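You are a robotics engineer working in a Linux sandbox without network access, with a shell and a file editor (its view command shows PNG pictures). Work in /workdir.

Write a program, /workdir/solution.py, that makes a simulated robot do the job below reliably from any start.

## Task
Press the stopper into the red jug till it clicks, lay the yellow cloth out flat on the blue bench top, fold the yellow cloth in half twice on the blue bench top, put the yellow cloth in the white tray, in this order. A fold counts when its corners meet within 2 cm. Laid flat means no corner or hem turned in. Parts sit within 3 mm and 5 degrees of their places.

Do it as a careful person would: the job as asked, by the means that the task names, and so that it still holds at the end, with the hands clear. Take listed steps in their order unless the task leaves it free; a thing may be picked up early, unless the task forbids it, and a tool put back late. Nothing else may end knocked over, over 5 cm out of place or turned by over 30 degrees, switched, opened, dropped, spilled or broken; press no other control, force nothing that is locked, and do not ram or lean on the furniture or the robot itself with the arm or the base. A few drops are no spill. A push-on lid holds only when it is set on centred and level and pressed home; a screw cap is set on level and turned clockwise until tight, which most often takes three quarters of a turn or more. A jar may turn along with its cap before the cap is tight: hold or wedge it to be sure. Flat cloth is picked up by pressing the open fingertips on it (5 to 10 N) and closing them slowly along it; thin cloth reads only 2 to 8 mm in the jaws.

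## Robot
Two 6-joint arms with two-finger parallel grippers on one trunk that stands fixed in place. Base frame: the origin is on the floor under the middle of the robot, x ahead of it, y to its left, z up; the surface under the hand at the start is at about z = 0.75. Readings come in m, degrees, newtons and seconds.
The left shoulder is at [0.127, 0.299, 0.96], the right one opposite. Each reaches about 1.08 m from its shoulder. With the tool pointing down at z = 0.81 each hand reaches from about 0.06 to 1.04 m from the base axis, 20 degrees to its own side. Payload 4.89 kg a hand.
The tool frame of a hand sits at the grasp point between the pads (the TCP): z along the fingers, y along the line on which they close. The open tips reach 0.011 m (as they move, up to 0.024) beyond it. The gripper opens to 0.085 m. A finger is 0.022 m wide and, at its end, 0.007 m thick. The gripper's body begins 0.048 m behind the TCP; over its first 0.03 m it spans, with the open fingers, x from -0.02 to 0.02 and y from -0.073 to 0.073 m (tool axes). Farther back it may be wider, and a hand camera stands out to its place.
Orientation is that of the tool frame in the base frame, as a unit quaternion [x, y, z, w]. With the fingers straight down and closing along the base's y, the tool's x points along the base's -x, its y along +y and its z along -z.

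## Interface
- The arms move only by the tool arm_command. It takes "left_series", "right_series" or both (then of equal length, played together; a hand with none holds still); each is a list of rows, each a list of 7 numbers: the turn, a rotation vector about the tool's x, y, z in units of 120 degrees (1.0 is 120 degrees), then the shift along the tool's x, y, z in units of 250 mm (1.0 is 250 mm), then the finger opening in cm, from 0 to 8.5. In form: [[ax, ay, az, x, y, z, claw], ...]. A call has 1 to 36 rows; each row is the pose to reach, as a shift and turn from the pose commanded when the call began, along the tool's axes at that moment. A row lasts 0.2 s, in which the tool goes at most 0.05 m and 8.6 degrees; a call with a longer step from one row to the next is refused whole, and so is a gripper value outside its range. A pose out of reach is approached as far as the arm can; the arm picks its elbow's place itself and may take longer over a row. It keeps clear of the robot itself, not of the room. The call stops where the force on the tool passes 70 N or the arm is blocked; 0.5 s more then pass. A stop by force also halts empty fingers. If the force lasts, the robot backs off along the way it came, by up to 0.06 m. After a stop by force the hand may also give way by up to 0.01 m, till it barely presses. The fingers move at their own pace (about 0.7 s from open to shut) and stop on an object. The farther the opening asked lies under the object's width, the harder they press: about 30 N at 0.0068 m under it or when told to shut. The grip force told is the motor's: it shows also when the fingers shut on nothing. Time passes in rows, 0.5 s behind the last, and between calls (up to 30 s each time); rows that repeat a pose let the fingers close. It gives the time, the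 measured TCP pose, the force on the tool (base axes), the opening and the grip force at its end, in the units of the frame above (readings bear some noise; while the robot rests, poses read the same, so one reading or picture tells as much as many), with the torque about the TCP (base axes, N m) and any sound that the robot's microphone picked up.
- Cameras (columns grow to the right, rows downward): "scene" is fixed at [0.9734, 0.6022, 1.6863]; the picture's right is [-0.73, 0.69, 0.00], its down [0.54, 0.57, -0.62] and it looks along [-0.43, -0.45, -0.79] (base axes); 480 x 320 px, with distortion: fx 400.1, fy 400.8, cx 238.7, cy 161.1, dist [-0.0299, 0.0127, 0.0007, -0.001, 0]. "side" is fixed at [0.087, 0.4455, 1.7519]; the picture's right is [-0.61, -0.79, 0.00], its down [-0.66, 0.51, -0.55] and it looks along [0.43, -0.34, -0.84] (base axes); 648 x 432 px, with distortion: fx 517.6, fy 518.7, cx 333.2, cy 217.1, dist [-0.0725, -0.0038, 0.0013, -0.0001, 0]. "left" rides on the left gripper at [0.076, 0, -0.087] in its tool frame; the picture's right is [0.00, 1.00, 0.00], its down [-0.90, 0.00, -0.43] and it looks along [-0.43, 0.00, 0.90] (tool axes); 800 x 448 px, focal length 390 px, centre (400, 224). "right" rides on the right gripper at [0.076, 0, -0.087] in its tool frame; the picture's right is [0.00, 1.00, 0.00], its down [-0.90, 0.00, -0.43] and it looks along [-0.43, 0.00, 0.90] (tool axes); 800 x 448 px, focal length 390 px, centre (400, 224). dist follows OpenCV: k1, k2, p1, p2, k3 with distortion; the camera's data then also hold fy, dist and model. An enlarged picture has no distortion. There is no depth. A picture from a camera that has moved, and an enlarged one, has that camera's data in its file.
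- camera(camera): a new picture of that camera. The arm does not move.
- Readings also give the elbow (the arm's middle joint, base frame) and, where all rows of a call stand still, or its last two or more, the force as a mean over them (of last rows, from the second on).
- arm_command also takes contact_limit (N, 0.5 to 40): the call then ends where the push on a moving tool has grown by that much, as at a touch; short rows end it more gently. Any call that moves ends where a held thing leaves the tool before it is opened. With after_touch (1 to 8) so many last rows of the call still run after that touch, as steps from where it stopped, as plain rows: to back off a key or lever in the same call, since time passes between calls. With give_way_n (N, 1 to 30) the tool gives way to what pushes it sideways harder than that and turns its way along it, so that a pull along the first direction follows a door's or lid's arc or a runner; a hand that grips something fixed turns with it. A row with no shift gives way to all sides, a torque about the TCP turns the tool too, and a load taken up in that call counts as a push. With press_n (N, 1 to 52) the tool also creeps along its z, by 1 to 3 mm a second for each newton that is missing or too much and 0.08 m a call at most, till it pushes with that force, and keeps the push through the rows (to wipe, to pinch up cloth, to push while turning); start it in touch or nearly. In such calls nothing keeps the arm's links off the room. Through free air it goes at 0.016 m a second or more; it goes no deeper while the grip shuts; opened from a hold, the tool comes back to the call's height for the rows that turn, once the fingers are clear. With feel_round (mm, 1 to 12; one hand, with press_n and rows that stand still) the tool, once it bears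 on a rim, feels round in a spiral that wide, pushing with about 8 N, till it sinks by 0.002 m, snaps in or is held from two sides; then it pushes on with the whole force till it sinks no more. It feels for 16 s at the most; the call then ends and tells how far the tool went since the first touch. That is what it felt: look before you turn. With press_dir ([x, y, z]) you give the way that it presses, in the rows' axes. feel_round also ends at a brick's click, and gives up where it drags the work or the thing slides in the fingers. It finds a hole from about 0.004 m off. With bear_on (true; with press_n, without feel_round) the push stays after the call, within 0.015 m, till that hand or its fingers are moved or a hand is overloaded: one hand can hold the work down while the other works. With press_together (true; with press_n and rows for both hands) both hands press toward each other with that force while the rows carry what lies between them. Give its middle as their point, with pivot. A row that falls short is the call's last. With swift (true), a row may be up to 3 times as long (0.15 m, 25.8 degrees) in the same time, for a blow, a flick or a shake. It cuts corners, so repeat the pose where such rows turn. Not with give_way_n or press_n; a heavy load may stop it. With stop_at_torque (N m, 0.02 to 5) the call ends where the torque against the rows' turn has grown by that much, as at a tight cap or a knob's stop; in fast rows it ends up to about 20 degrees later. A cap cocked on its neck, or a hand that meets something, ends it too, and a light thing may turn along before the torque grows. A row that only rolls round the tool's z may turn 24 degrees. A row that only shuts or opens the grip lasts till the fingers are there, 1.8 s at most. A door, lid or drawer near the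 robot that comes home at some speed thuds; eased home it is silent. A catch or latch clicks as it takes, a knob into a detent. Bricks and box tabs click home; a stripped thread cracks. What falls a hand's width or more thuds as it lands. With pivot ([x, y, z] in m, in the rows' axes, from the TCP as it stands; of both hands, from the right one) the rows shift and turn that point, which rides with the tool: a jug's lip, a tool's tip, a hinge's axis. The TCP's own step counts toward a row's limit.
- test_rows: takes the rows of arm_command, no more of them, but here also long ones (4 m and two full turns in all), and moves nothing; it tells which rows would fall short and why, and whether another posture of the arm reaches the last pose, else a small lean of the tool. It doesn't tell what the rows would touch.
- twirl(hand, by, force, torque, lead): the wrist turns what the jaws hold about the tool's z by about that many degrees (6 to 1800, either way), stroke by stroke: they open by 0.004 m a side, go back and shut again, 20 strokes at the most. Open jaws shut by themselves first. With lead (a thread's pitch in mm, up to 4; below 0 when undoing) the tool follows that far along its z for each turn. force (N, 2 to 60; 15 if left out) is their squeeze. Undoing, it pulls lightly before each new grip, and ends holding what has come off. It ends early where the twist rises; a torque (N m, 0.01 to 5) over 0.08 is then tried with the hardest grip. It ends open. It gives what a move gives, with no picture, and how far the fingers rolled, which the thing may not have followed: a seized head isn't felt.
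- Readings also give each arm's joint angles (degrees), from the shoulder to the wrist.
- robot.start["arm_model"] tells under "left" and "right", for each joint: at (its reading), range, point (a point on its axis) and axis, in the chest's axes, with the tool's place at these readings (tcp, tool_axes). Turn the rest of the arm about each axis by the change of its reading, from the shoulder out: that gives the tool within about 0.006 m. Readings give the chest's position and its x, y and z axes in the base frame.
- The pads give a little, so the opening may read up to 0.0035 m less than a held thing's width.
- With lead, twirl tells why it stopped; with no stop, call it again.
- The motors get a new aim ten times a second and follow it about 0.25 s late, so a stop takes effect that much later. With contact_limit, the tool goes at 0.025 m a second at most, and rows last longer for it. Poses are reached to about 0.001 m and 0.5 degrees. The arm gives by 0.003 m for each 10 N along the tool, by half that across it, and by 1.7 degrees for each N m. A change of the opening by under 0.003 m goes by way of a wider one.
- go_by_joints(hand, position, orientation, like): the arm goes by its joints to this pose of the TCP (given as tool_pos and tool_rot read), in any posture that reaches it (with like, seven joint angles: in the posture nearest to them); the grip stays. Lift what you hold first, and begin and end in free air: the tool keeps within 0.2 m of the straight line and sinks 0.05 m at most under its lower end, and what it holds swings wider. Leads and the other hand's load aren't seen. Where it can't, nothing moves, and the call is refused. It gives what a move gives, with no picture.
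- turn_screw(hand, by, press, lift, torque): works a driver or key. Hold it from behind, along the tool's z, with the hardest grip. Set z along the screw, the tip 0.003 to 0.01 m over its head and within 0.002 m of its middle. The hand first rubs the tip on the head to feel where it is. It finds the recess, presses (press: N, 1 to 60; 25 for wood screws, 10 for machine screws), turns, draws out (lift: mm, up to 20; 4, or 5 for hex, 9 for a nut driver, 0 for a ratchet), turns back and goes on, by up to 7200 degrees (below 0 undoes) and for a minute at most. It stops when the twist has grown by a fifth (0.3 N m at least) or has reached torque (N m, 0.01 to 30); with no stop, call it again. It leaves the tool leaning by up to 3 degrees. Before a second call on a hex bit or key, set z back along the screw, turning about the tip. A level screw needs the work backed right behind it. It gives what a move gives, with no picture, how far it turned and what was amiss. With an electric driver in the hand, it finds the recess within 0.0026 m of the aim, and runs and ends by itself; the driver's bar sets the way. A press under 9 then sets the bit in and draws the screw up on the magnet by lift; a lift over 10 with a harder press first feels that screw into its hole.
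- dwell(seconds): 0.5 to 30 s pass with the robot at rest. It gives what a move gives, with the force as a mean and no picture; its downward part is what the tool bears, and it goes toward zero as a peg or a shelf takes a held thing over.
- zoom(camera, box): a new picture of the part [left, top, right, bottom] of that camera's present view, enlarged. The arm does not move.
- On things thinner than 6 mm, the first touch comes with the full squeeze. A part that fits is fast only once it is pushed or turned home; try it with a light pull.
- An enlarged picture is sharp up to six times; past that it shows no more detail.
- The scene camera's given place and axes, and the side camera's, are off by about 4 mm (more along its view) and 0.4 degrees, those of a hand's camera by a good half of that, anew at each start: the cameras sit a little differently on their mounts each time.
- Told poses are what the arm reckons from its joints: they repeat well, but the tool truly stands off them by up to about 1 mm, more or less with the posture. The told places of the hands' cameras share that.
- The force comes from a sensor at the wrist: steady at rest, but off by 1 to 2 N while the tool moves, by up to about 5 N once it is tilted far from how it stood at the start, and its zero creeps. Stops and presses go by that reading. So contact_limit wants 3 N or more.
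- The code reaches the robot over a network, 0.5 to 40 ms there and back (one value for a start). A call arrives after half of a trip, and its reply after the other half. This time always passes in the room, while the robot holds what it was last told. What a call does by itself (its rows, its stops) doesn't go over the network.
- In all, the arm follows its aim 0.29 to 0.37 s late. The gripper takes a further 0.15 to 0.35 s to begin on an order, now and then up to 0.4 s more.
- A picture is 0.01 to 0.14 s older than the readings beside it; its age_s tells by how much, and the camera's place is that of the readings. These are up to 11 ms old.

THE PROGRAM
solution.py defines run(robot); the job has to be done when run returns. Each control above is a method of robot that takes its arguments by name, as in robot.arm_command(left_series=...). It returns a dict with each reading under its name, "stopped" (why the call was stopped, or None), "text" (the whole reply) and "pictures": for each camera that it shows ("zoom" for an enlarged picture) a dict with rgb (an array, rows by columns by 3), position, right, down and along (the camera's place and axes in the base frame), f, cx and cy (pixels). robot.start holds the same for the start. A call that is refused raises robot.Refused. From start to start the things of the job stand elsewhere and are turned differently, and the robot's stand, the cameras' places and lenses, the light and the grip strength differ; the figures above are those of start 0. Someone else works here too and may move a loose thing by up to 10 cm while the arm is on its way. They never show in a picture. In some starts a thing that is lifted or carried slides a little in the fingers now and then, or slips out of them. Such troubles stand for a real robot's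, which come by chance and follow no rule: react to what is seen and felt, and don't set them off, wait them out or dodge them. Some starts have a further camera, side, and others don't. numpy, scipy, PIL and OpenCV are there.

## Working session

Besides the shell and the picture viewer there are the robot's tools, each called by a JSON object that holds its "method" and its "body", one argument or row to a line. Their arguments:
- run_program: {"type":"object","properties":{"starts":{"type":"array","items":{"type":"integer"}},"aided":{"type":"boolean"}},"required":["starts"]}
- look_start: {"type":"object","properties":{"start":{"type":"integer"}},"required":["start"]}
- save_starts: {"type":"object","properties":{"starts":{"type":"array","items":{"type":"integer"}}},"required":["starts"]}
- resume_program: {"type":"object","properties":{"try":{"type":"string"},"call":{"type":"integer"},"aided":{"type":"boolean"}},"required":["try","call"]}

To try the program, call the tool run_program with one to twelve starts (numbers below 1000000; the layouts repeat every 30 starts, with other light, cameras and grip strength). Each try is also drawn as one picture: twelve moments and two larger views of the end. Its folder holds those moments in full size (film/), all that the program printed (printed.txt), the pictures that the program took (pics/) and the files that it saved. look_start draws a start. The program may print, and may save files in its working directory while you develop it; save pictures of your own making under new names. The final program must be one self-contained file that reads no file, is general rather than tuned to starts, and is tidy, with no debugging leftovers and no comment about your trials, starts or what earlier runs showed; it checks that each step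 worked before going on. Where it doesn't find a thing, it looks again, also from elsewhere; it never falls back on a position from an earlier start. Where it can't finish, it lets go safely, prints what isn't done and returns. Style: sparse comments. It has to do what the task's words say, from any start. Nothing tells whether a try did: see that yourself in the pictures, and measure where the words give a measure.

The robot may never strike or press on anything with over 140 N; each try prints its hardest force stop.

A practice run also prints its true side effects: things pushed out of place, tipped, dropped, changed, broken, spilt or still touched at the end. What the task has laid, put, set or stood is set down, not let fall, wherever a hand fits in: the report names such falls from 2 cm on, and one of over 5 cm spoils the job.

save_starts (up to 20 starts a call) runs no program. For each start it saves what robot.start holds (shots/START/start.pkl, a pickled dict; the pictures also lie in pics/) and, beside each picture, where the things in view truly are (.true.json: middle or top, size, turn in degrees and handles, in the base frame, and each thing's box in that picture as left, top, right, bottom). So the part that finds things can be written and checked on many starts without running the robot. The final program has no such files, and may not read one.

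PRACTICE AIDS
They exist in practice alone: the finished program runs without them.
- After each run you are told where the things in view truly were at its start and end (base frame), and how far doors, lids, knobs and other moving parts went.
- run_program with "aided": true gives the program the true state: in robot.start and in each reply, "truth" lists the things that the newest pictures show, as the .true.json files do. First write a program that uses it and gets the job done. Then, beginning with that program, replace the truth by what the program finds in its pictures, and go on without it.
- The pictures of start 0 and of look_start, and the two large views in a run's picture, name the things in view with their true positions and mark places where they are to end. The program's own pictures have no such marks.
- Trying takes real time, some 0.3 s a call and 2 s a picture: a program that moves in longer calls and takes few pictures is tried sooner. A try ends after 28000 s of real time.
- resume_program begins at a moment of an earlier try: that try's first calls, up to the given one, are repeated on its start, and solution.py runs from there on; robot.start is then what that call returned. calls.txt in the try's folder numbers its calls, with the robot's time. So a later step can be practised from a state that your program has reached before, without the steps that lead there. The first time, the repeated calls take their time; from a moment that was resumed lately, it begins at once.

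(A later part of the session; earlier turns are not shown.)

```bash
cd /workdir && cat src/base.py src/see.py src/shape.py src/arm.py
```

```text
from collections import namedtuple

import numpy as np
import cv2
from scipy import ndimage
from scipy.spatial.transform import Rotation

HANDS = ("left", "right")
UP = np.array([0.0, 0.0, 1.0])


def unit(v):
    v = np.asarray(v, float)
    return v / max(np.linalg.norm(v), 1e-12)


def down(yaw=0.0, pitch=0.0, roll=0.0):
    """Fingers down; at yaw 0 they close along y. Pitch leans the tips ahead, roll leans them left."""
    return Rotation.from_euler("YXZ", [-pitch, roll, yaw], degrees=True) * Rotation.from_quat([0, 1, 0, 0])


def angles(rot):
    pitch, roll, yaw = (rot * down().inv()).as_euler("YXZ", degrees=True)
    return np.array([yaw, -pitch, roll])


def heading(deg):
    return np.array([np.cos(np.radians(deg)), np.sin(np.radians(deg))])


def turned(v, deg):
    return np.asarray(v) @ np.array([heading(deg), heading(deg + 90)])


def bearing(v):
    return float(np.degrees(np.arctan2(v[1], v[0])))


def wrap(deg, period=360):
    return (deg + period / 2) % period - period / 2


def at(xy, z):
    return np.array([xy[0], xy[1], z], float)


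def norm(v):
    return np.linalg.norm(v, axis=-1)


def blueness(rgb):
    r, g, b = np.moveaxis(rgb, -1, 0)
    return (b - np.maximum(r, 0.75 * g)) / (rgb.max(-1) + 8)


class Cam:
    def __init__(self, pic, jaws=None):
        self.jaws = jaws
        self.rgb = np.ascontiguousarray(pic["rgb"])
        self.pos = np.array(pic["position"], float)
        self.R = np.array([pic["right"], pic["down"], pic["along"]], float)
        self.K = np.array([[pic["f"], 0, pic["cx"]], [0, pic.get("fy") or pic["f"], pic["cy"]], [0, 0, 1.0]])
        dist = pic.get("dist")
        self.dist = np.zeros(5) if dist is None else np.array(dist, float)
        self.h, self.w = self.rgb.shape[:2]
        blue = blueness(cv2.blur(self.rgb, (5, 5))[::4, ::4].astype(np.float32))
        self.bench_blue = np.percentile(blue[blue > 0.2], 60) if (blue > 0.2).mean() > 0.03 else 0.45

    def project(self, pts):
        q = (np.asarray(pts, float) - self.pos) @ self.R.T
        z = np.maximum(q[..., 2], 1e-6)
        x, y = np.clip(q[..., 0] / z, -2, 2), np.clip(q[..., 1] / z, -2, 2)
        k1, k2, p1, p2, k3 = self.dist
        r2 = x * x + y * y
        s = 1 + r2 * (k1 + r2 * (k2 + r2 * k3))
        xd = x * s + 2 * p1 * x * y + p2 * (r2 + 2 * x * x)
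        yd = y * s + p1 * (r2 + 2 * y * y) + 2 * p2 * x * y
        return np.stack([xd * self.K[0, 0] + self.K[0, 2] - 0.5, yd * self.K[1, 1] + self.K[1, 2] - 0.5], -1)

    def shows(self, u, v):
        """Whether these pixels lie in the picture and clear of the camera's own fingers."""
        seen = (u > 1) & (u < self.w - 2) & (v > 1) & (v < self.h - 2)
        if self.jaws is None:
            return seen
        side, low = np.abs(u - self.K[0, 2]) / self.K[0, 0], (v - self.K[1, 2]) / self.K[1, 1]
        if self.jaws > 8:
            return seen & ((side < 0.31) | (low < np.clip(side - 0.39, 0.11, 0.41)))
        return seen & ((low < 0.12) | ((side < 0.073 * self.jaws - 0.03) & (low < 0.4)))

    def centre_on_fingers(self):
        """Takes out the camera's sideways error: the fingers must stand symmetrically in its picture."""
        band = cv2.GaussianBlur(self.rgb[280:440].max(-1).astype(np.float32), (0, 0), 1.2)
        edges = np.minimum(np.abs(cv2.Sobel(np.log(band + 10), -1, 1, 0)), 0.5)
        fit = cv2.matchTemplate(edges[:, 60:-60], np.ascontiguousarray(edges[:, ::-1][:, 100:-100]), cv2.TM_CCOEFF_NORMED)[0]
        self.pos -= self.R[0] * np.clip((fit.argmax() - 40) / 2, -14, 14) * 0.115 / self.K[0, 0]
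        return self


BENCH_Z = 0.75
BENCH_DEPTH = 0.67
MOUTH_Z = BENCH_Z + 0.167
JUG_TOP = BENCH_Z + 0.2
STOPPER_R = 0.024
STOPPER_H = 0.041
TRAY_RIM = BENCH_Z + 0.032


class Map:
    """A picture seen from straight above on a level plane: rows run along x, columns along y."""

    def __init__(self, cams, middle, half, res, z=BENCH_Z):
        half = np.broadcast_to(half, 2)
        self.res, self.z = res, z
        self.origin = np.asarray(middle[:2], float) - half
        self.xy = self.place(np.moveaxis(np.indices(np.round(2 * half / res).astype(int) + 1), 0, -1))
        pts = np.dstack([self.xy, np.full(self.xy.shape[:2], z)])
        self.seen = np.zeros(pts.shape[:2], bool)
        self.rgb = np.zeros(pts.shape, np.float32)
        cams = cams if isinstance(cams, list) else [cams]
        for cam in cams:
            u, v = np.moveaxis(cam.project(pts).astype(np.float32), -1, 0)
            smooth = cv2.GaussianBlur(cam.rgb.astype(np.float32), (0, 0), 0.7)
            self.rgb[~self.seen] = cv2.remap(smooth, u, v, cv2.INTER_LINEAR, borderMode=cv2.BORDER_REPLICATE)[~self.seen]
            self.seen |= cam.shows(u, v) & ((pts - cam.pos) @ cam.R[2] > 0.02)
        r, g, b = np.moveaxis(self.rgb, -1, 0)
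        self.light = self.rgb.max(-1)
        top = self.light + 8
        self.blue = blueness(self.rgb) / cams[0].bench_blue
        self.red = (r - np.maximum(g, b)) / top
        self.yellow = (np.minimum(r, 1.25 * g) - np.maximum(b, 1.6 * (g - r))) / top * (g < 1.25 * r)

    def place(self, cell):
        return self.origin + np.asarray(cell) * self.res

    def cell(self, xy):
        return (np.asarray(xy)[..., :2] - self.origin) / self.res

    def ring(self, values, inner, outer):
        n = int(np.ceil(outer / self.res)) + 1
        r = np.hypot(*np.mgrid[-n:n + 1, -n:n + 1])
        kernel = np.clip(outer / self.res - r + 0.5, 0, 1) * np.clip(r - inner / self.res + 0.5, 0, 1)
        kernel = (kernel / kernel.sum()).astype(np.float32)
        weight = cv2.filter2D(self.seen.astype(np.float32), -1, kernel, borderType=cv2.BORDER_CONSTANT)
        total = cv2.filter2D((values * self.seen).astype(np.float32), -1, kernel, borderType=cv2.BORDER_CONSTANT)
        return np.where(weight > 0.8, total / np.maximum(weight, 0.1), np.nan)

    def peak(self, score):
        score = np.nan_to_num(score, nan=-9)
        cell = np.unravel_index(score.argmax(), score.shape)
        return self.place(cell), float(score[cell])


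def largest(mask):
    labels, n = ndimage.label(mask)
    return labels == 1 + np.bincount(labels.ravel())[1:].argmax() if n else mask


def opened(mask, cells):
    kernel = cv2.getStructuringElement(cv2.MORPH_ELLIPSE, (cells, cells))
    return cv2.morphologyEx(mask.astype(np.uint8), cv2.MORPH_OPEN, kernel) > 0


def inside(xy, box, margin=0.0):
    return ((xy >= box[0] + margin) & (xy <= box[1] - margin)).all(-1)


def find_bench(cams):
    """The lower and upper corner of the blue top, as far as it is seen."""
    maps = [Map(c, (0.75, 0), (0.65, 0.95), 0.005) for c in cams]
    seen = np.any([m.seen for m in maps], 0)
    blue = largest(opened(np.any([m.seen & (m.blue > 0.62) & (m.light > 25) for m in maps], 0), 3))
    if blue.sum() < 4000:
        return None
    span = [slice(None), slice(None)]
    for axis in (0, 1, 0, 1):
        cut = tuple(slice(None) if a == axis else span[a] for a in (0, 1))
        count = blue[cut].sum(1 - axis)
        run = np.flatnonzero(largest((count > 0.12 * seen[cut].sum(1 - axis)) & (count > 6)))
        span[axis] = slice(run[0], run[-1] + 1)
    return maps[0].place([[s.start for s in span], [s.stop - 1 for s in span]])


def find_tray(cam, bench):
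    """Middle, half size and turn of the tray's rim, and whether all of it is in view."""
    m = Map(cam, bench.mean(0), (bench[1] - bench[0]) / 2 + 0.03, 0.002, TRAY_RIM)
    pale = (m.light - m.rgb.min(-1) < 0.36 * m.light) & (m.blue < 0.55) & m.seen
    if not pale.any():
        return None
    pale &= m.light > 0.4 * np.percentile(m.light[m.seen], 98)
    pale &= inside(cam.pos[:2] + (m.xy - cam.pos[:2]) * (cam.pos[2] - BENCH_Z) / (cam.pos[2] - TRAY_RIM), bench, 0.012)
    pale = largest(opened(ndimage.binary_fill_holes(pale), 7))
    if pale.sum() * m.res ** 2 < 0.015:
        return None
    middle, size, turn = cv2.minAreaRect(np.argwhere(pale).astype(np.float32))
    if abs(wrap(turn, 180)) > 45:
        size = size[::-1]
    whole = m.seen[ndimage.binary_dilation(pale, iterations=4)].all()
    return m.place(middle), np.array(size) * m.res / 2, wrap(turn, 90), whole


def find_red(cam, bench):
    m = Map(cam, bench.mean(0), (bench[1] - bench[0]) / 2 + 0.08, 0.004, BENCH_Z + 0.13)
    red = largest(opened((m.red > 0.3) & (m.yellow < 0.2) & m.seen, 2))
    return (m.xy[red].mean(0), red.sum() * m.res ** 2) if red.sum() * m.res ** 2 > 0.0007 else None


def find_mouth(cam, near, reach=0.13):
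    score = 0
    for half, res in ((reach + 0.03, 0.001), (0.028, 0.00025)):
        m = Map(cam, near, half, res, MOUTH_Z)
        red = np.clip(m.red, 0, 0.5) / 0.5
        if res > 0.0005:
            near, score = m.peak(m.ring(red, 0.016, 0.024) - m.ring(red, 0, 0.014))
        else:
            near, _ = m.peak(m.ring(red, 0.0152, 0.0172) - m.ring(red, 0.0128, 0.0148))
    return near if score > 0.5 else None


def find_knob(cam, near, reach=0.13):
    """The stopper in the jug: a dark, colourless ring with red beside it."""
    score = 0
    for half, res in ((reach + 0.04, 0.002), (0.04, 0.0005)):
        m = Map(cam, near, half, res, JUG_TOP - 0.007)
        colour = np.clip((m.light - m.rgb.min(-1) - 0.12 * m.light - 3) / 14, 0, 1)
        if res > 0.001:
            red = np.minimum(m.ring((m.red > 0.3) & (m.yellow < 0.2), STOPPER_R, STOPPER_R + 0.014) / 0.08, 1)
            near, score = m.peak(red * (m.ring(colour, STOPPER_R + 0.002, STOPPER_R + 0.008) - m.ring(colour, 0, STOPPER_R - 0.002)))
        else:
            near, _ = m.peak(m.ring(colour, STOPPER_R, STOPPER_R + 0.003) - m.ring(colour, STOPPER_R - 0.003, STOPPER_R))
    return near, score


def find_stopper(cam, near, reach, bench):
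    """Where a colourless disc of the stopper's size stands out, and how clearly."""
    score = 0
    for half, res in ((np.asarray(reach) + 0.04, 0.002), (0.04, 0.0005)):
        m = Map(cam, near, half, res, BENCH_Z + 0.034)
        level = np.median(np.r_[m.blue[m.seen & (m.blue > 0.35)], 0.8])
        colour = np.maximum(m.blue / level, np.maximum(m.red, m.yellow) / 0.3)
        colour = np.clip((colour - 0.4) / 0.4, 0, 1) * np.clip(m.light / 45, 0, 1)
        if res > 0.001:
            contrast = m.ring(colour, STOPPER_R + 0.005, STOPPER_R + 0.013) - m.ring(colour, 0, STOPPER_R - 0.002)
            near, score = m.peak(np.where(inside(m.xy, bench), contrast, -1))
        else:
            near, _ = m.peak(m.ring(colour, STOPPER_R, STOPPER_R + 0.003) - m.ring(colour, STOPPER_R - 0.003, STOPPER_R))
    return near, score


def find_handle(cams, axis):
    """The bearing of the jug's handle, from views on opposite sides."""
    turns = np.arange(0, 360, 2.0)
    total = np.zeros(len(turns))
    for radius, z, weight in ((0.036, 0.175, 1), (0.042, 0.172, 1), (0.05, 0.168, 2), (0.056, 0.162, 2)):
        maps = [Map(c, axis, 0.07, 0.001, BENCH_Z + z) for c in cams]
        red = np.min([np.clip(m.red / 0.4, 0, 1) for m in maps], 0)
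        line = ndimage.map_coordinates(red, maps[0].cell(axis + radius * heading(turns).T).T, order=1)
        total += weight * line + (np.roll(line, len(turns) // 2) * 0.5 if weight == 1 else 0)
    return float(turns[ndimage.gaussian_filter1d(total, 5, mode="wrap").argmax()])


SIDE = 0.335
CELL = 0.028


Side = namedtuple("Side", "start middle out length ragged missing")


class Outline:
    """The cloth's outline on the bench, counter-clockwise in steps of 2 mm."""

    STEP = 0.002

    def __init__(self, cams, middle, half, bench, res=0.001, z=BENCH_Z + 0.002):
        m = self.map = Map(cams, middle, half, res, z)
        field = m.seen & inside(m.xy, bench, -0.03)
        core = largest(opened((m.yellow > 0.3) & field, int(0.005 / res) | 1))
        near = cv2.distanceTransform((~core).astype(np.uint8), cv2.DIST_L2, 3) * res < 0.014
        warm = (m.rgb[..., 0] - m.rgb[..., 2]) / (m.light + 8) > 0.17
        jug = opened((m.red > 0.45) & (m.yellow < 0.1), int(0.013 / res) | 1)
        warm &= ~ndimage.binary_dilation(jug, iterations=int(0.003 / res)) & inside(m.xy, bench, 0.004)
        self.mask = ndimage.binary_fill_holes(largest(opened(core | (warm & near & field), 3)))
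        self.area = self.mask.sum() * res ** 2
        self.found = self.area > 0.0015
        if not self.found:
            return
        rim = max(cv2.findContours(self.mask.astype(np.uint8), cv2.RETR_EXTERNAL, cv2.CHAIN_APPROX_NONE)[0], key=len)[:, 0, ::-1]
        if cv2.contourArea(np.ascontiguousarray(rim), True) < 0:
            rim = rim[::-1]
        line = ndimage.gaussian_filter1d(m.place(rim), 1.5, axis=0, mode="wrap")
        run = np.r_[0, np.cumsum(norm(np.diff(line, axis=0)))]
        marks = np.arange(0, run[-1], self.STEP)
        self.points = np.stack([np.interp(marks, run, line[:, k]) for k in (0, 1)], 1)
        hidden = cv2.distanceTransform(np.pad(m.seen, 1).astype(np.uint8), cv2.DIST_L2, 3)[1:-1, 1:-1] * res
        self.cut = ndimage.map_coordinates(hidden, m.cell(self.points).T, order=0) < 0.004
        self.whole = not self.cut.any()
        self.middle = m.xy[self.mask].mean(0)

    def arms(self, length):
        k = int(round(length / self.STEP))
        return np.roll(self.points, -k, 0) - self.points, np.roll(self.points, k, 0) - self.points

    def angle(self, length):
        a, b = self.arms(length)
        return np.degrees(np.arctan2(a[:, 0] * b[:, 1] - a[:, 1] * b[:, 0], (a * b).sum(1))) % 360

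    def inward(self, i, length=0.024):
        a, _ = self.arms(length)
        return turned(unit(a[i]), self.angle(length)[i] / 2)

    def covers(self, xy):
        return ndimage.map_coordinates(self.mask.astype(np.uint8), self.map.cell(np.atleast_2d(xy)).T, order=0) > 0

    def stretch(self, i, first, last):
        return self.points[np.arange(i + first, i + last, 1 if last > first else -1) % len(self.points)]

    def tips(self):
        """Indices of the convex corners."""
        sharp = (self.angle(0.012) + self.angle(0.024)) / 2
        peak = (sharp == ndimage.minimum_filter1d(sharp, 17, mode="wrap")) & (sharp < 150)
        return np.flatnonzero(peak & (ndimage.maximum_filter1d(self.cut, 9, mode="wrap") == 0))

    def hems(self, i, length=0.04):
        """Lines fitted to both sides of a tip: where they meet, their directions and how rough they are."""
        lines = []
        for sign in (1, -1):
            p = self.stretch(i, 3 * sign, int(length / self.STEP) * sign)
            _, s, axes = np.linalg.svd(p - p.mean(0), full_matrices=False)
            lines.append((p.mean(0), axes[0] * np.sign(axes[0] @ (p[-1] - p[0])), s[1] / np.sqrt(len(p))))
        (p, a, ra), (q, b, rb) = lines
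        t = np.linalg.lstsq(np.c_[a, -b], q - p, rcond=0.05)[0]
        return p + t[0] * a, a, b, max(ra, rb)

    def cornerness(self, i):
        """How much a tip looks like one of the cloth's own corners, 0 to 1."""
        meet, a, b, rough = self.hems(i, 0.026)
        spread = bearing(b) - bearing(a)
        off = spread % 360 - 88
        blunt = norm(self.stretch(i, -4, 5) - meet).min()
        return float(np.exp(-(off / (16 if off > 0 else 30)) ** 2 - (max(blunt - 0.002, 0) / 0.002) ** 2 - (rough / 0.0012) ** 2))

    def grip(self, i, toward, corner=False):
        """Where to pinch by this point of the outline: across the hem that runs toward the other hand."""
        if corner or self.cornerness(i) > 0.3:
            meet, a, b, _ = self.hems(i, 0.045)
            hem, across = (a, turned(a, 90)) if a @ toward > b @ toward else (b, turned(b, -90))
            if norm(meet - self.points[i]) > 0.005:
                meet = self.points[i]
            return dict(edge=meet, hem=hem, axis=across, xy=meet + CELL * across + 0.014 * hem)
        return dict(edge=self.points[i], axis=self.inward(i), xy=self.points[i] + 0.03 * self.inward(i))

    def nearest(self, xy):
        return self.points[norm(self.points - xy).argmin()]

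    def quad(self):
        """The four corners of the rectangle that the outline comes nearest to, each side fitted by itself."""
        box = cv2.boxPoints(cv2.minAreaRect(self.points.astype(np.float32))).astype(float)
        if cv2.contourArea(box.astype(np.float32), True) < 0:
            box = box[::-1]
        ends = [norm(self.points - c).argmin() for c in box]
        lines = []
        for i, j in zip(ends, np.roll(ends, -1)):
            n = max((j - i) % len(self.points), 8)
            p = self.stretch(i, n // 8, n - n // 8)
            vx, vy, x, y = cv2.fitLine(p.astype(np.float32), cv2.DIST_L1, 0, 1e-4, 1e-3).ravel()
            lines.append((np.array([x, y]), np.array([vx, vy])))
        corners = []
        for (p, a), (q, b) in zip(lines[-1:] + lines, lines):
            corners.append(p + a * np.linalg.lstsq(np.c_[a, -b], q - p, rcond=0.05)[0][0])
        return np.array(corners, float)

    def sides(self):
        """For each side of the quad: how far the outline strays from it, and how far it keeps from its first corner."""
        q, sides = self.quad(), []
        for a, b in zip(q, np.roll(q, -1, 0)):
            gaps = [norm(self.points - a - (b - a) * t).min() for t in np.linspace(0, 1, 21)]
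            sides.append(Side(a, (a + b) / 2, turned(unit(b - a), -90), norm(b - a), max(gaps[2:-2]), gaps[0]))
        return sides

    def reach(self, xy, way):
        """How far the cloth goes on from this point."""
        run = np.arange(0, 0.4, self.STEP)
        return run[self.covers(xy + run[:, None] * way).argmin()]

    def tint(self, a, b):
        """How orange the cloth is along this line."""
        m = self.map
        r, g = (ndimage.map_coordinates(m.rgb[..., k], m.cell(np.linspace(a, b, 30)).T, order=1) for k in (0, 1))
        return np.median((r - g) / (r + 8))

    def hem_tints(self):
        """Of two opposite hems, one has a line of the check pattern along it."""
        q, tints = self.quad(), []
        for a, b in zip(q, np.roll(q, -1, 0)):
            step = turned(unit(b - a), 90) * 0.001
            tints.append(max(self.tint(a + d * step, b + d * step) for d in (3, 5, 7, 10)) - self.tint(a + 25 * step, b + 25 * step))
        return tints

    def bias(self):
        """The diagonal along which the cloth gives more: it runs through the corner where the lined hems meet."""
        q, tints = self.quad(), self.hem_tints()
        k = max(range(4), key=lambda k: min(tints[k - 1], tints[k]) + norm(q[k] - q[k - 2]))
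        return unit(q[k] - q[k - 2])

    def stripe(self, xy, axis, inward):
        """How far along the axis from this point a line of the pattern runs; None if there is none near."""
        run = np.arange(-0.022, 0.0221, 0.0005)
        tint = np.array([self.tint(xy + d * axis, xy + d * axis + 0.03 * inward) for d in run])
        tint -= np.median(tint)
        weight = np.maximum(tint - 0.4 * tint.max(), 0)
        return weight @ run / weight.sum() if tint.max() > 0.05 else None

    def tucked(self, side):
        """By how much the pattern's first inner line lies too near this side."""
        along, run, short = turned(side.out, 90), np.arange(0.016, 0.078, 0.001), []
        for t in (0.15, 0.38, 0.62, 0.85):
            foot = self.nearest(side.start + t * side.length * along)
            tint = np.array([self.tint(foot - d * side.out - 0.008 * along, foot - d * side.out + 0.008 * along) for d in run])
            short.append(np.max(0.079 - run[tint > np.median(tint) + 0.055], initial=0))
        return sorted(short)[2]

    def sharpness(self, corner):
        return max((self.cornerness(i) for i in self.tips() if norm(self.points[i] - corner) < 0.02), default=0)


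class Arm:
    """Joint model of one arm, for reach and clearance checks."""

    def __init__(self, start, hand):
        m = start["arm_model"][hand]
        chest, axes = np.array(start["chest position"]), np.array(start["chest axes"])
        self.keep = [i for i, r in enumerate(m["range"]) if r[1] > r[0]]
        self.at = np.radians(m["at"])[self.keep]
        self.range = np.radians(m["range"])[self.keep]
        self.point = np.array(m["point"])[self.keep] @ axes + chest
        self.axis = np.array([unit(a) for a in np.array(m["axis"])[self.keep] @ axes])
        self.tcp = np.array(m["tcp"]) @ axes + chest
        self.tool = Rotation.from_quat(start[hand + "_tool_rot"]).as_matrix()
        self.cross = np.array([np.cross(np.eye(3), a) for a in self.axis])

    def forward(self, q):
        R, t = np.eye(3), np.zeros(3)
        points, axes = [], []
        for p, a, K, d in zip(self.point, self.axis, self.cross, q - self.at):
            points.append(R @ p + t)
            axes.append(R @ a)
            R = R @ (np.eye(3) + np.sin(d) * K + (1 - np.cos(d)) * K @ K)
            t = points[-1] - R @ p
        return R @ self.tcp + t, R @ self.tool, np.array(points), np.array(axes)

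    def solve(self, p, r, q):
        goal = r.as_matrix()
        for _ in range(40):
            tcp, R, points, axes = self.forward(q)
            err = np.r_[p - tcp, 0.3 * cv2.Rodrigues(goal @ R.T)[0].ravel()]
            if np.linalg.norm(err) < 5e-4:
                return q if q[2] > np.radians(14) and abs(np.sin(q[4])) > 0.25 else None
            J = np.vstack([np.cross(axes, tcp - points).T, 0.3 * axes.T])
            dq = J.T @ np.linalg.solve(J @ J.T + 1e-4 * np.eye(6), err)
            q = np.clip(q + dq * min(1, 0.4 / np.abs(dq).max()), self.range[:, 0], self.range[:, 1])
        return None

    def spheres(self, q, claw):
        """Rows of x, y, z and radius that cover the arm from the elbow down."""
        tcp, R, points, _ = self.forward(q)
        elbow, wrist1, wrist2 = points[2:5]
        hub = tcp - 0.242 * R[:, 2]
        balls = [(*(elbow + (wrist1 - elbow) * t), 0.045) for t in np.linspace(0, 1, 8)]
        balls += [(*elbow, 0.07), (*wrist1, 0.055), (*(wrist1 + wrist2) / 2, 0.045), (*wrist2, 0.048), (*hub, 0.048)]
        balls += [(*(tcp - d * R[:, 2]), 0.043) for d in (0.09, 0.13, 0.18)]
        balls += [(*(tcp + R @ [0.076, 0, -0.087]), 0.032)]
        for side in (-1, 1):
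            balls += [(*(tcp + R @ [0, side * (claw / 200 + out), z]), r)
                      for out, z, r in ((0.004, 0.01, 0.013), (0.014, -0.02, 0.018), (0.012, -0.05, 0.022))]
        return np.array(balls)
```

```bash
cd /workdir && cat src/body.py src/jug.py
```

```text
class Failed(Exception):
    pass


class Unsafe(Failed):
    pass


class Body:
    """Motion in the base frame. A pose is (position, (yaw, pitch, roll), claw in cm)."""

    def __init__(self, robot):
        self.robot = robot
        self.now = robot.start
        self.claw = {h: 8.5 for h in HANDS}
        self.arms = {h: Arm(robot.start, h) for h in HANDS}
        self.bench = None
        self.tray = None
        self.jug = None
        self.handle = None
        self.clicked = False

    def pos(self, hand):
        return np.array(self.now[hand + "_tool_pos"], float)

    def rot(self, hand):
        return Rotation.from_quat(self.now[hand + "_tool_rot"])

    def gap(self, hand):
        return float(self.now[hand + "_finger_gap"])

    def force(self, hand):
        return np.array(self.now[hand + "_contact_force"], float)

    def joints(self, hand):
        return np.radians(self.now[hand + "_joint angles"])[self.arms[hand].keep]

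    def attitude(self, hand):
        """Yaw, pitch and roll, with the yaw counted as the wrist has wound it."""
        a, q = angles(self.rot(hand)), np.degrees(self.joints(hand))
        wound = (q[0] - q[5]) * self.arms[hand].axis[0, 2]
        a[0] = wound + wrap(a[0] - wound)
        return a

    def solve(self, hand, p, a):
        a, q = np.r_[a, 0, 0][:3], self.joints(hand)
        q[5] = q[0] - np.radians(a[0]) * self.arms[hand].axis[0, 2]
        return self.arms[hand].solve(p, down(*a), q)

    def call(self, name, **args):
        reply = getattr(self.robot, name)(**args)
        if "left_tool_pos" in reply:
            self.now = reply
        self.clicked |= "snap" in reply["text"]
        return reply

    def look(self, camera):
        return Cam(self.call("camera", camera=camera)["pictures"][camera], self.claw.get(camera))

    def zoom(self, camera, box):
        return Cam(self.call("zoom", camera=camera, box=[int(round(b)) for b in box])["pictures"]["zoom"])

    def rows(self, hand, poses):
        p0, r0 = self.pos(hand), self.rot(hand).inv()
        return [[*((r0 * down(*a)).as_rotvec(degrees=True) / 120).tolist(), *(r0.apply(p - p0) / 0.25).tolist(), float(c)]
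                for p, a, c in poses]

    def play(self, tracks, **options):
        n = len(next(iter(tracks.values())))
        for i in range(0, n, 36):
            part = {h: t[i:i + 36] for h, t in tracks.items()}
            reply = self.call("arm_command", **{h + "_series": self.rows(h, t) for h, t in part.items()}, **options)
            for h, t in part.items():
                self.claw[h] = t[-1][2]
            if reply["stopped"]:
                break
        return reply

    def plan(self, legs, step=0.042, turn=7.5):
        """Cuts legs, each {hand: pose} with None for 'as it is', into rows."""
        state = {h: (self.pos(h), self.attitude(h), self.claw[h]) for h in HANDS if any(h in leg for leg in legs)}
        tracks = {h: [] for h in state}
        for leg in legs:
            goal, n = {}, leg.get("rows", 1)
            for h, old in state.items():
                p, a, c = (o if v is None else v for o, v in zip(old, tuple(leg.get(h, ())) + (None,) * 3))
                goal[h] = (np.array(p, float), np.r_[a, 0, 0][:3].astype(float), c)
                n = max(n, norm(goal[h][0] - old[0]) / leg.get("step", step), norm(goal[h][1] - old[1]) / turn)
            n = int(np.ceil(n))
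            for h, (p0, a0, c0) in state.items():
                p1, a1, c1 = goal[h]
                for t in np.arange(1, n + 1) / n:
                    tracks[h].append((p0 + (p1 - p0) * t, a0 + (a1 - a0) * t, c0 + (c1 - c0) * t if leg.get("ease") else c1))
                tracks[h] += [tracks[h][-1]] * leg.get("rest", 0)
            state = goal
        return tracks

    def room(self, balls, near=None):
        """The least gap between these spheres and the walls or the jug."""
        p, r = balls[:, :3], balls[:, 3]
        gaps = [1.0]
        if self.bench is not None:
            gaps += [(p[:, 1] - r - self.bench[0, 1]).min() + 0.01, (self.bench[1, 0] - p[:, 0] - r).min() - 0.02]
        if self.tray is not None and near != "tray":
            middle, half, turn = self.tray[:3]
            out = np.abs(turned(p[:, :2] - middle, -turn)) - half
            out = np.where(out.max(1) > 0, norm(np.maximum(out, 0)), np.maximum(-out.max(1) - 0.006, 0))
            gaps.append((np.hypot(out, np.maximum(p[:, 2] - TRAY_RIM, 0)) - r).min() - 0.004)
        if self.jug is not None and near != "jug":
            posts = [(self.jug, 0.037, JUG_TOP - 0.07), (self.jug, 0.028, JUG_TOP - 0.025)]
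            if self.handle is None:
                posts += [(self.jug, 0.065, JUG_TOP - 0.065)]
            else:
                posts += [(self.jug + d * heading(self.handle), 0.016, JUG_TOP - 0.03) for d in (0.047, -0.03)]
            for xy, radius, top in posts:
                gaps.append((np.hypot(norm(p[:, :2] - xy), np.maximum(p[:, 2] - top, 0)) - radius - r).min())
        return min(gaps)

    def safe(self, tracks, near=None, margin=0.006):
        """Whether all rows are in reach and clear of the walls, the jug and the other arm."""
        q = {h: self.joints(h) for h in HANDS}
        balls = {h: self.arms[h].spheres(q[h], self.claw[h]) for h in HANDS}

        def gap():
            a, b = balls.values()
            between = (norm(a[:, None, :3] - b[None, :, :3]) - a[:, None, 3] - b[None, :, 3]).min()
            return min(between - 0.01, *(self.room(balls[h], near) for h in tracks))

        least = min(margin, gap() - 0.002)
        for row in zip(*tracks.values()):
            for h, (p, a, claw) in zip(tracks, row):
                q[h] = self.arms[h].solve(p, down(*a), q[h])
                if q[h] is None:
                    self.why = ("reach", h, p, a)
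                    return False
                balls[h] = self.arms[h].spheres(q[h], claw)
            if gap() < least:
                self.why = ("gap", gap(), [self.room(balls[h], near) for h in tracks], row)
                return False
        return True

    def go(self, *legs, step=0.042, turn=7.5, near=None, **options):
        tracks = self.plan(legs, step, turn)
        if not self.safe(tracks, near):
            raise Unsafe("no clear way for the arm")
        return self.play(tracks, **options)

    def move(self, hand, p=None, a=None, claw=None, rows=1, rest=0, **options):
        return self.go({hand: (p, a, claw), "rows": rows, "rest": rest}, **options)

    def within_reach(self, hand, p, a):
        """The point, drawn toward the shoulder as far as the arm needs."""
        arm, p = self.arms[hand], np.array(p, float)
        for _ in range(30):
            q = self.solve(hand, p, a)
            if q is not None and q[2] > np.radians(20):
                break
            p[:2] += 0.012 * unit(arm.point[0, :2] - p[:2])
        return p

    def route(self, goals, then=(), floor=BENCH_Z + 0.11):
        """Legs that bring the hands to their goals over whatever stands between, or None."""
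        for height in (floor, JUG_TOP + 0.05, JUG_TOP + 0.11):
            for turn_late in (False, True):
                rise, cross = {}, {}
                for h, (p, a, claw) in goals.items():
                    here, now = self.pos(h), self.attitude(h)
                    a = now if a is None else a
                    if here[2] < height - 0.005 and (norm(here[:2] - p[:2]) > 0.02 or abs(now[0] - np.ravel(a)[0]) > 10):
                        rise[h] = (self.within_reach(h, at(here, height), now),)
                        cross[h] = (self.within_reach(h, at(p, max(height, p[2])), a), None if turn_late else a, claw)
                    elif here[2] >= height - 0.005:
                        cross[h] = (self.within_reach(h, at(p, max(height, p[2])), a), None if turn_late else a, claw)
                legs = [leg for leg in (rise, cross) if leg] + [dict(goals, rest=1)]
                if self.safe(self.plan(legs + list(then))):
                    return legs
        return None

    def travel(self, goals, **options):
        legs = self.route(goals, **options)
        if legs is None:
            raise Unsafe("no clear way for the arm")
        return self.go(*legs)


class Bench(Body):
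    """Finds the things on the bench."""

    def __init__(self, robot):
        super().__init__(robot)
        self.views = []
        self.lens_error = np.zeros(2)

    def aside(self, hand):
        y = 0.5 if hand == "left" else max(self.bench[0, 1] + 0.15, -0.48)
        return np.array([0.46, y, JUG_TOP + 0.11]), (0, 0, 0), 8.5

    def survey(self, ahead=0.64, left=0.0):
        goals = {"left": (np.array([ahead, 0.27 + left, 1.2]), (0, -22), None),
                 "right": (np.array([ahead, -0.14 + min(left, 0) / 2, 1.2]), (0, -22), 8.5)}
        self.travel({h: (self.within_reach(h, p, a), a, c) for h, (p, a, c) in goals.items()})
        self.views = [self.look(h) for h in HANDS]
        return self.views

    def search(self, find, what):
        """Looks from one place after another till find makes something of the pictures."""
        for place in (None, (0.64, 0), (0.52, 0.13), (0.76, 0.1), (0.52, -0.12), (0.76, -0.1)):
            try:
                views = self.views if place is None else self.survey(*place)
            except Unsafe:
                continue
            for cam in views:
                found = find(cam)
                if found is not None:
                    return found
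        raise Failed(f"the {what} was not found")

    def overview(self):
        first = [Cam(self.robot.start["pictures"][h], 8.5) for h in HANDS]
        self.bench = self.search(lambda cam: find_bench(first + self.views), "blue bench top")
        self.bench[1, 0] = max(self.bench[1, 0], self.bench[0, 0] + BENCH_DEPTH)

        def tray(cam):
            found = find_tray(cam, self.bench)
            return found if found is not None and found[1].min() > 0.08 else None

        self.tray = self.search(tray, "white tray")


class JugWork(Bench):
    HAND = "left"

    def __init__(self, robot):
        super().__init__(robot)
        self.stoppered = False
        self.home = None

    def free_yaw(self, xy, z, claw, prefer=0.0):
        """The yaw nearest to the preferred one that leaves the most room at this place."""
        arm, options = self.arms[self.HAND], []
        for yaw in np.arange(-135, 136, 15.0):
            q = self.solve(self.HAND, at(xy, z), yaw)
            if q is not None:
                options.append((min(self.room(arm.spheres(q, claw)), 0.035) - 0.00005 * abs(yaw - prefer), yaw))
        if not options:
            raise Failed("the stopper is out of reach")
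        return max(options)[1]

    def seen_at(self, xy):
        return xy - turned(self.lens_error, self.attitude(self.HAND)[0])

    def neck_from(self, xy, yaw):
        """Looks down on the jug: the picture and the neck's place in it. Notes whether the stopper sits there."""
        self.travel({self.HAND: (at(xy, JUG_TOP + 0.08), yaw, 8.5), "right": self.aside("right")})
        cam = self.look(self.HAND)
        mouth = find_mouth(cam, xy)
        knob, score = find_knob(cam, xy)
        self.stoppered = mouth is None and score > 0.55
        self.log("neck", mouth, knob, score)
        return cam, knob if self.stoppered else mouth

    def locate_jug(self):
        """Looks at the neck from two opposite sides, which also tells how the camera sits."""
        def red(cam):
            return max(filter(None, (find_red(c, self.bench) for c in self.views)), key=lambda f: f[1], default=None)

        for _ in range(4):
            guess = self.search(red, "red jug")[0]
            self.views, self.jug, self.handle = [], guess, None
            first, neck = self.neck_from(guess, -90)
            if neck is not None and norm(neck - guess) > 0.035:
                first, neck = self.neck_from(neck, -90)
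            if neck is None:
                continue
            second, again = self.neck_from(2 * neck - self.pos(self.HAND)[:2], 90)
            if again is not None and norm(again - neck) < 0.016:
                self.jug = (neck + again) / 2
                self.lens_error = turned((again - neck) / 2, -90)
                self.handle = find_handle([first, second], self.jug)
                return
        raise Failed("the jug's mouth was not found")

    def check_jug(self):
        """Ends above the jug, lined up with its handle, and sure of where it stands."""
        for _ in range(3):
            if self.handle is not None:
                neck = self.neck_from(self.jug, wrap(self.handle, 180))[1]
                if neck is not None and norm(self.seen_at(neck) - self.jug) < 0.008:
                    self.jug = self.seen_at(neck)
                    return
            self.views = []
            self.locate_jug()
        raise Failed("the jug was not found again")

    def stopper_in_view(self, cam):
        xy, score = find_stopper(cam, self.bench.mean(0), (self.bench[1] - self.bench[0]) / 2, self.bench)
        return xy if score > 0.82 and (self.jug is None or norm(xy - self.jug) > 0.05) else None

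    def take_stopper(self, xy):
        hand, grip_z = self.HAND, BENCH_Z + STOPPER_H + 0.001
        for _ in range(6):
            if xy is None:
                self.views = []
                xy = self.search(self.stopper_in_view, "stopper")
            yaw = self.free_yaw(xy, grip_z, 7.5, self.attitude(hand)[0])
            self.travel({hand: (at(xy, BENCH_Z + 0.12), yaw, 7.5)})
            found, score = find_stopper(self.look(hand), xy, 0.12, self.bench)
            if score < 0.8:
                xy = None
                continue
            moved, xy = norm(found - xy) > 0.02, self.seen_at(found)
            if moved:
                continue
            self.go({hand: (at(xy, grip_z + 0.04),)}, {hand: (at(xy, grip_z),), "step": 0.014})
            self.move(hand, claw=3.8)
            if abs(self.gap(hand) - 2 * STOPPER_R) < 0.005:
                return
            self.go({hand: (None, None, 7.5)}, {hand: (at(xy, BENCH_Z + 0.12),)})
        raise Failed("the stopper could not be picked up")

    def set_stopper(self):
        """Sets the held stopper into the mouth; False if it was lost on the way."""
        hand = self.HAND
        seat = self.pos(hand)[2] - BENCH_Z + MOUTH_Z - 0.004
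        self.move(hand, at(self.pos(hand), seat + 0.08))
        for _ in range(5):
            if self.gap(hand) > 2 * STOPPER_R - 0.006:
                self.move(hand, at(self.jug, seat + 0.08), rest=1, near="jug")
            if self.gap(hand) < 2 * STOPPER_R - 0.006:
                return False
            mouth = find_mouth(self.look(hand), self.jug)
            self.log("mouth", None if mouth is None else self.seen_at(mouth) - self.jug)
            if mouth is None:
                self.views = []
                self.jug, self.handle = self.search(lambda cam: find_red(cam, self.bench), "red jug")[0], None
                continue
            off, self.jug = norm(self.seen_at(mouth) - self.jug), self.seen_at(mouth)
            if off > 0.008:
                self.handle = None
            if off < 0.003:
                break
        else:
            raise Failed("the jug's mouth was not found")
        self.move(hand, at(self.jug, seat + 0.022), rest=1, near="jug")
        self.move(hand, at(self.jug, seat - 0.018), step=0.003, contact_limit=4, near="jug")
        self.log("touch", self.pos(hand)[2] - seat)
        if self.pos(hand)[2] > seat + 0.007:
            self.move(hand, rows=3, press_n=8, feel_round=4, near="jug")
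        self.move(hand, claw=6.5, near="jug")
        self.move(hand, at(self.jug, JUG_TOP + 0.08), near="jug")
        return True

    def push_stopper(self):
        """Presses on the stopper with the shut fingertips; True if it has clicked home."""
        hand = self.HAND
        self.move(hand, at(self.jug, JUG_TOP + 0.045), None, 0.0, rest=3, near="jug")
        self.move(hand, at(self.jug, JUG_TOP + 0.018), step=0.004, contact_limit=4, near="jug")
        if self.force(hand)[2] > 1 or self.now["stopped"]:
            self.move(hand, rows=5, press_n=25, near="jug")
        home = abs(self.pos(hand)[2] - JUG_TOP - 0.025) < 0.0015
        self.log("top", self.pos(hand)[2], self.clicked)
        self.move(hand, at(self.jug, JUG_TOP + 0.08), near="jug")
        return self.clicked or home

    def stopper_jug(self):
        xy = self.search(self.stopper_in_view, "stopper")
        self.locate_jug()
        for _ in range(5):
            if not self.stoppered:
                self.take_stopper(xy)
                xy, self.clicked = None, False
                self.set_stopper()
            self.check_jug()
            if self.stoppered and self.push_stopper():
                return
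        raise Failed("the stopper did not click home")

    def carry_jug(self, way, yaw):
        """Carries the jug in short legs and sets it down early if it slides in the fingers, before its foot can drag far."""
        hand, gap, z = self.HAND, self.gap(self.HAND), self.pos(self.HAND)[2]
        track = self.plan([{hand: (at(self.jug, z + 0.015),)}] + [{hand: (at(xy, z + 0.015), yaw)} for xy in way], 0.013, 4)[hand]
        if not self.safe({hand: track}, "jug"):
            way = []
        for i in range(0, len(track) if way else 0, 2):
            if self.play({hand: track[i:i + 2]})["stopped"] or abs(self.gap(hand) - gap) > 0.0012:
                self.log("REP jug slid", gap, self.gap(hand))
                self.play({hand: [track[i]]})
                break
        self.move(hand, at(self.pos(hand), z - 0.004), step=0.003, contact_limit=4, near="jug")
        self.log("jug down", self.pos(hand)[2] - z)

    def shift_jug(self, goal, handle=None):
        """Moves the jug along the bench's front edge till it is seen to stand at the goal."""
        hand = self.HAND
        for _ in range(10):
            self.check_jug()
            self.home = self.home or (self.jug, self.handle)
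            turn = 0 if handle is None else wrap(handle - self.handle)
            if norm(self.jug - goal) < 0.015 and abs(turn) < 12:
                return
            lane = np.array([self.bench[0, 0] + 0.085, min(self.jug[1], goal[1])])
            lane[0] = min(lane[0], max(self.jug[0], goal[0]))
            yaw = self.attitude(hand)[0]
            self.move(hand, at(self.jug, BENCH_Z + 0.175), None, WIDE, step=0.025, near="jug", rest=1)
            self.move(hand, claw=3.0, near="jug")
            self.carry_jug([lane, goal] if abs(self.jug[1] - goal[1]) > 0.05 else [goal], yaw + turn)
            self.jug, self.handle = self.pos(hand)[:2], self.handle + self.attitude(hand)[0] - yaw
            self.move(hand, claw=WIDE, near="jug")
            self.move(hand, at(self.jug, JUG_TOP + 0.08), near="jug")
        raise Failed("the jug could not be moved")

    def park_jug(self):
        self.shift_jug(np.array([self.bench[0, 0] + 0.065, self.bench[1, 1] - 0.07]))

    def return_jug(self):
        if self.home:
            self.shift_jug(*self.home)
```

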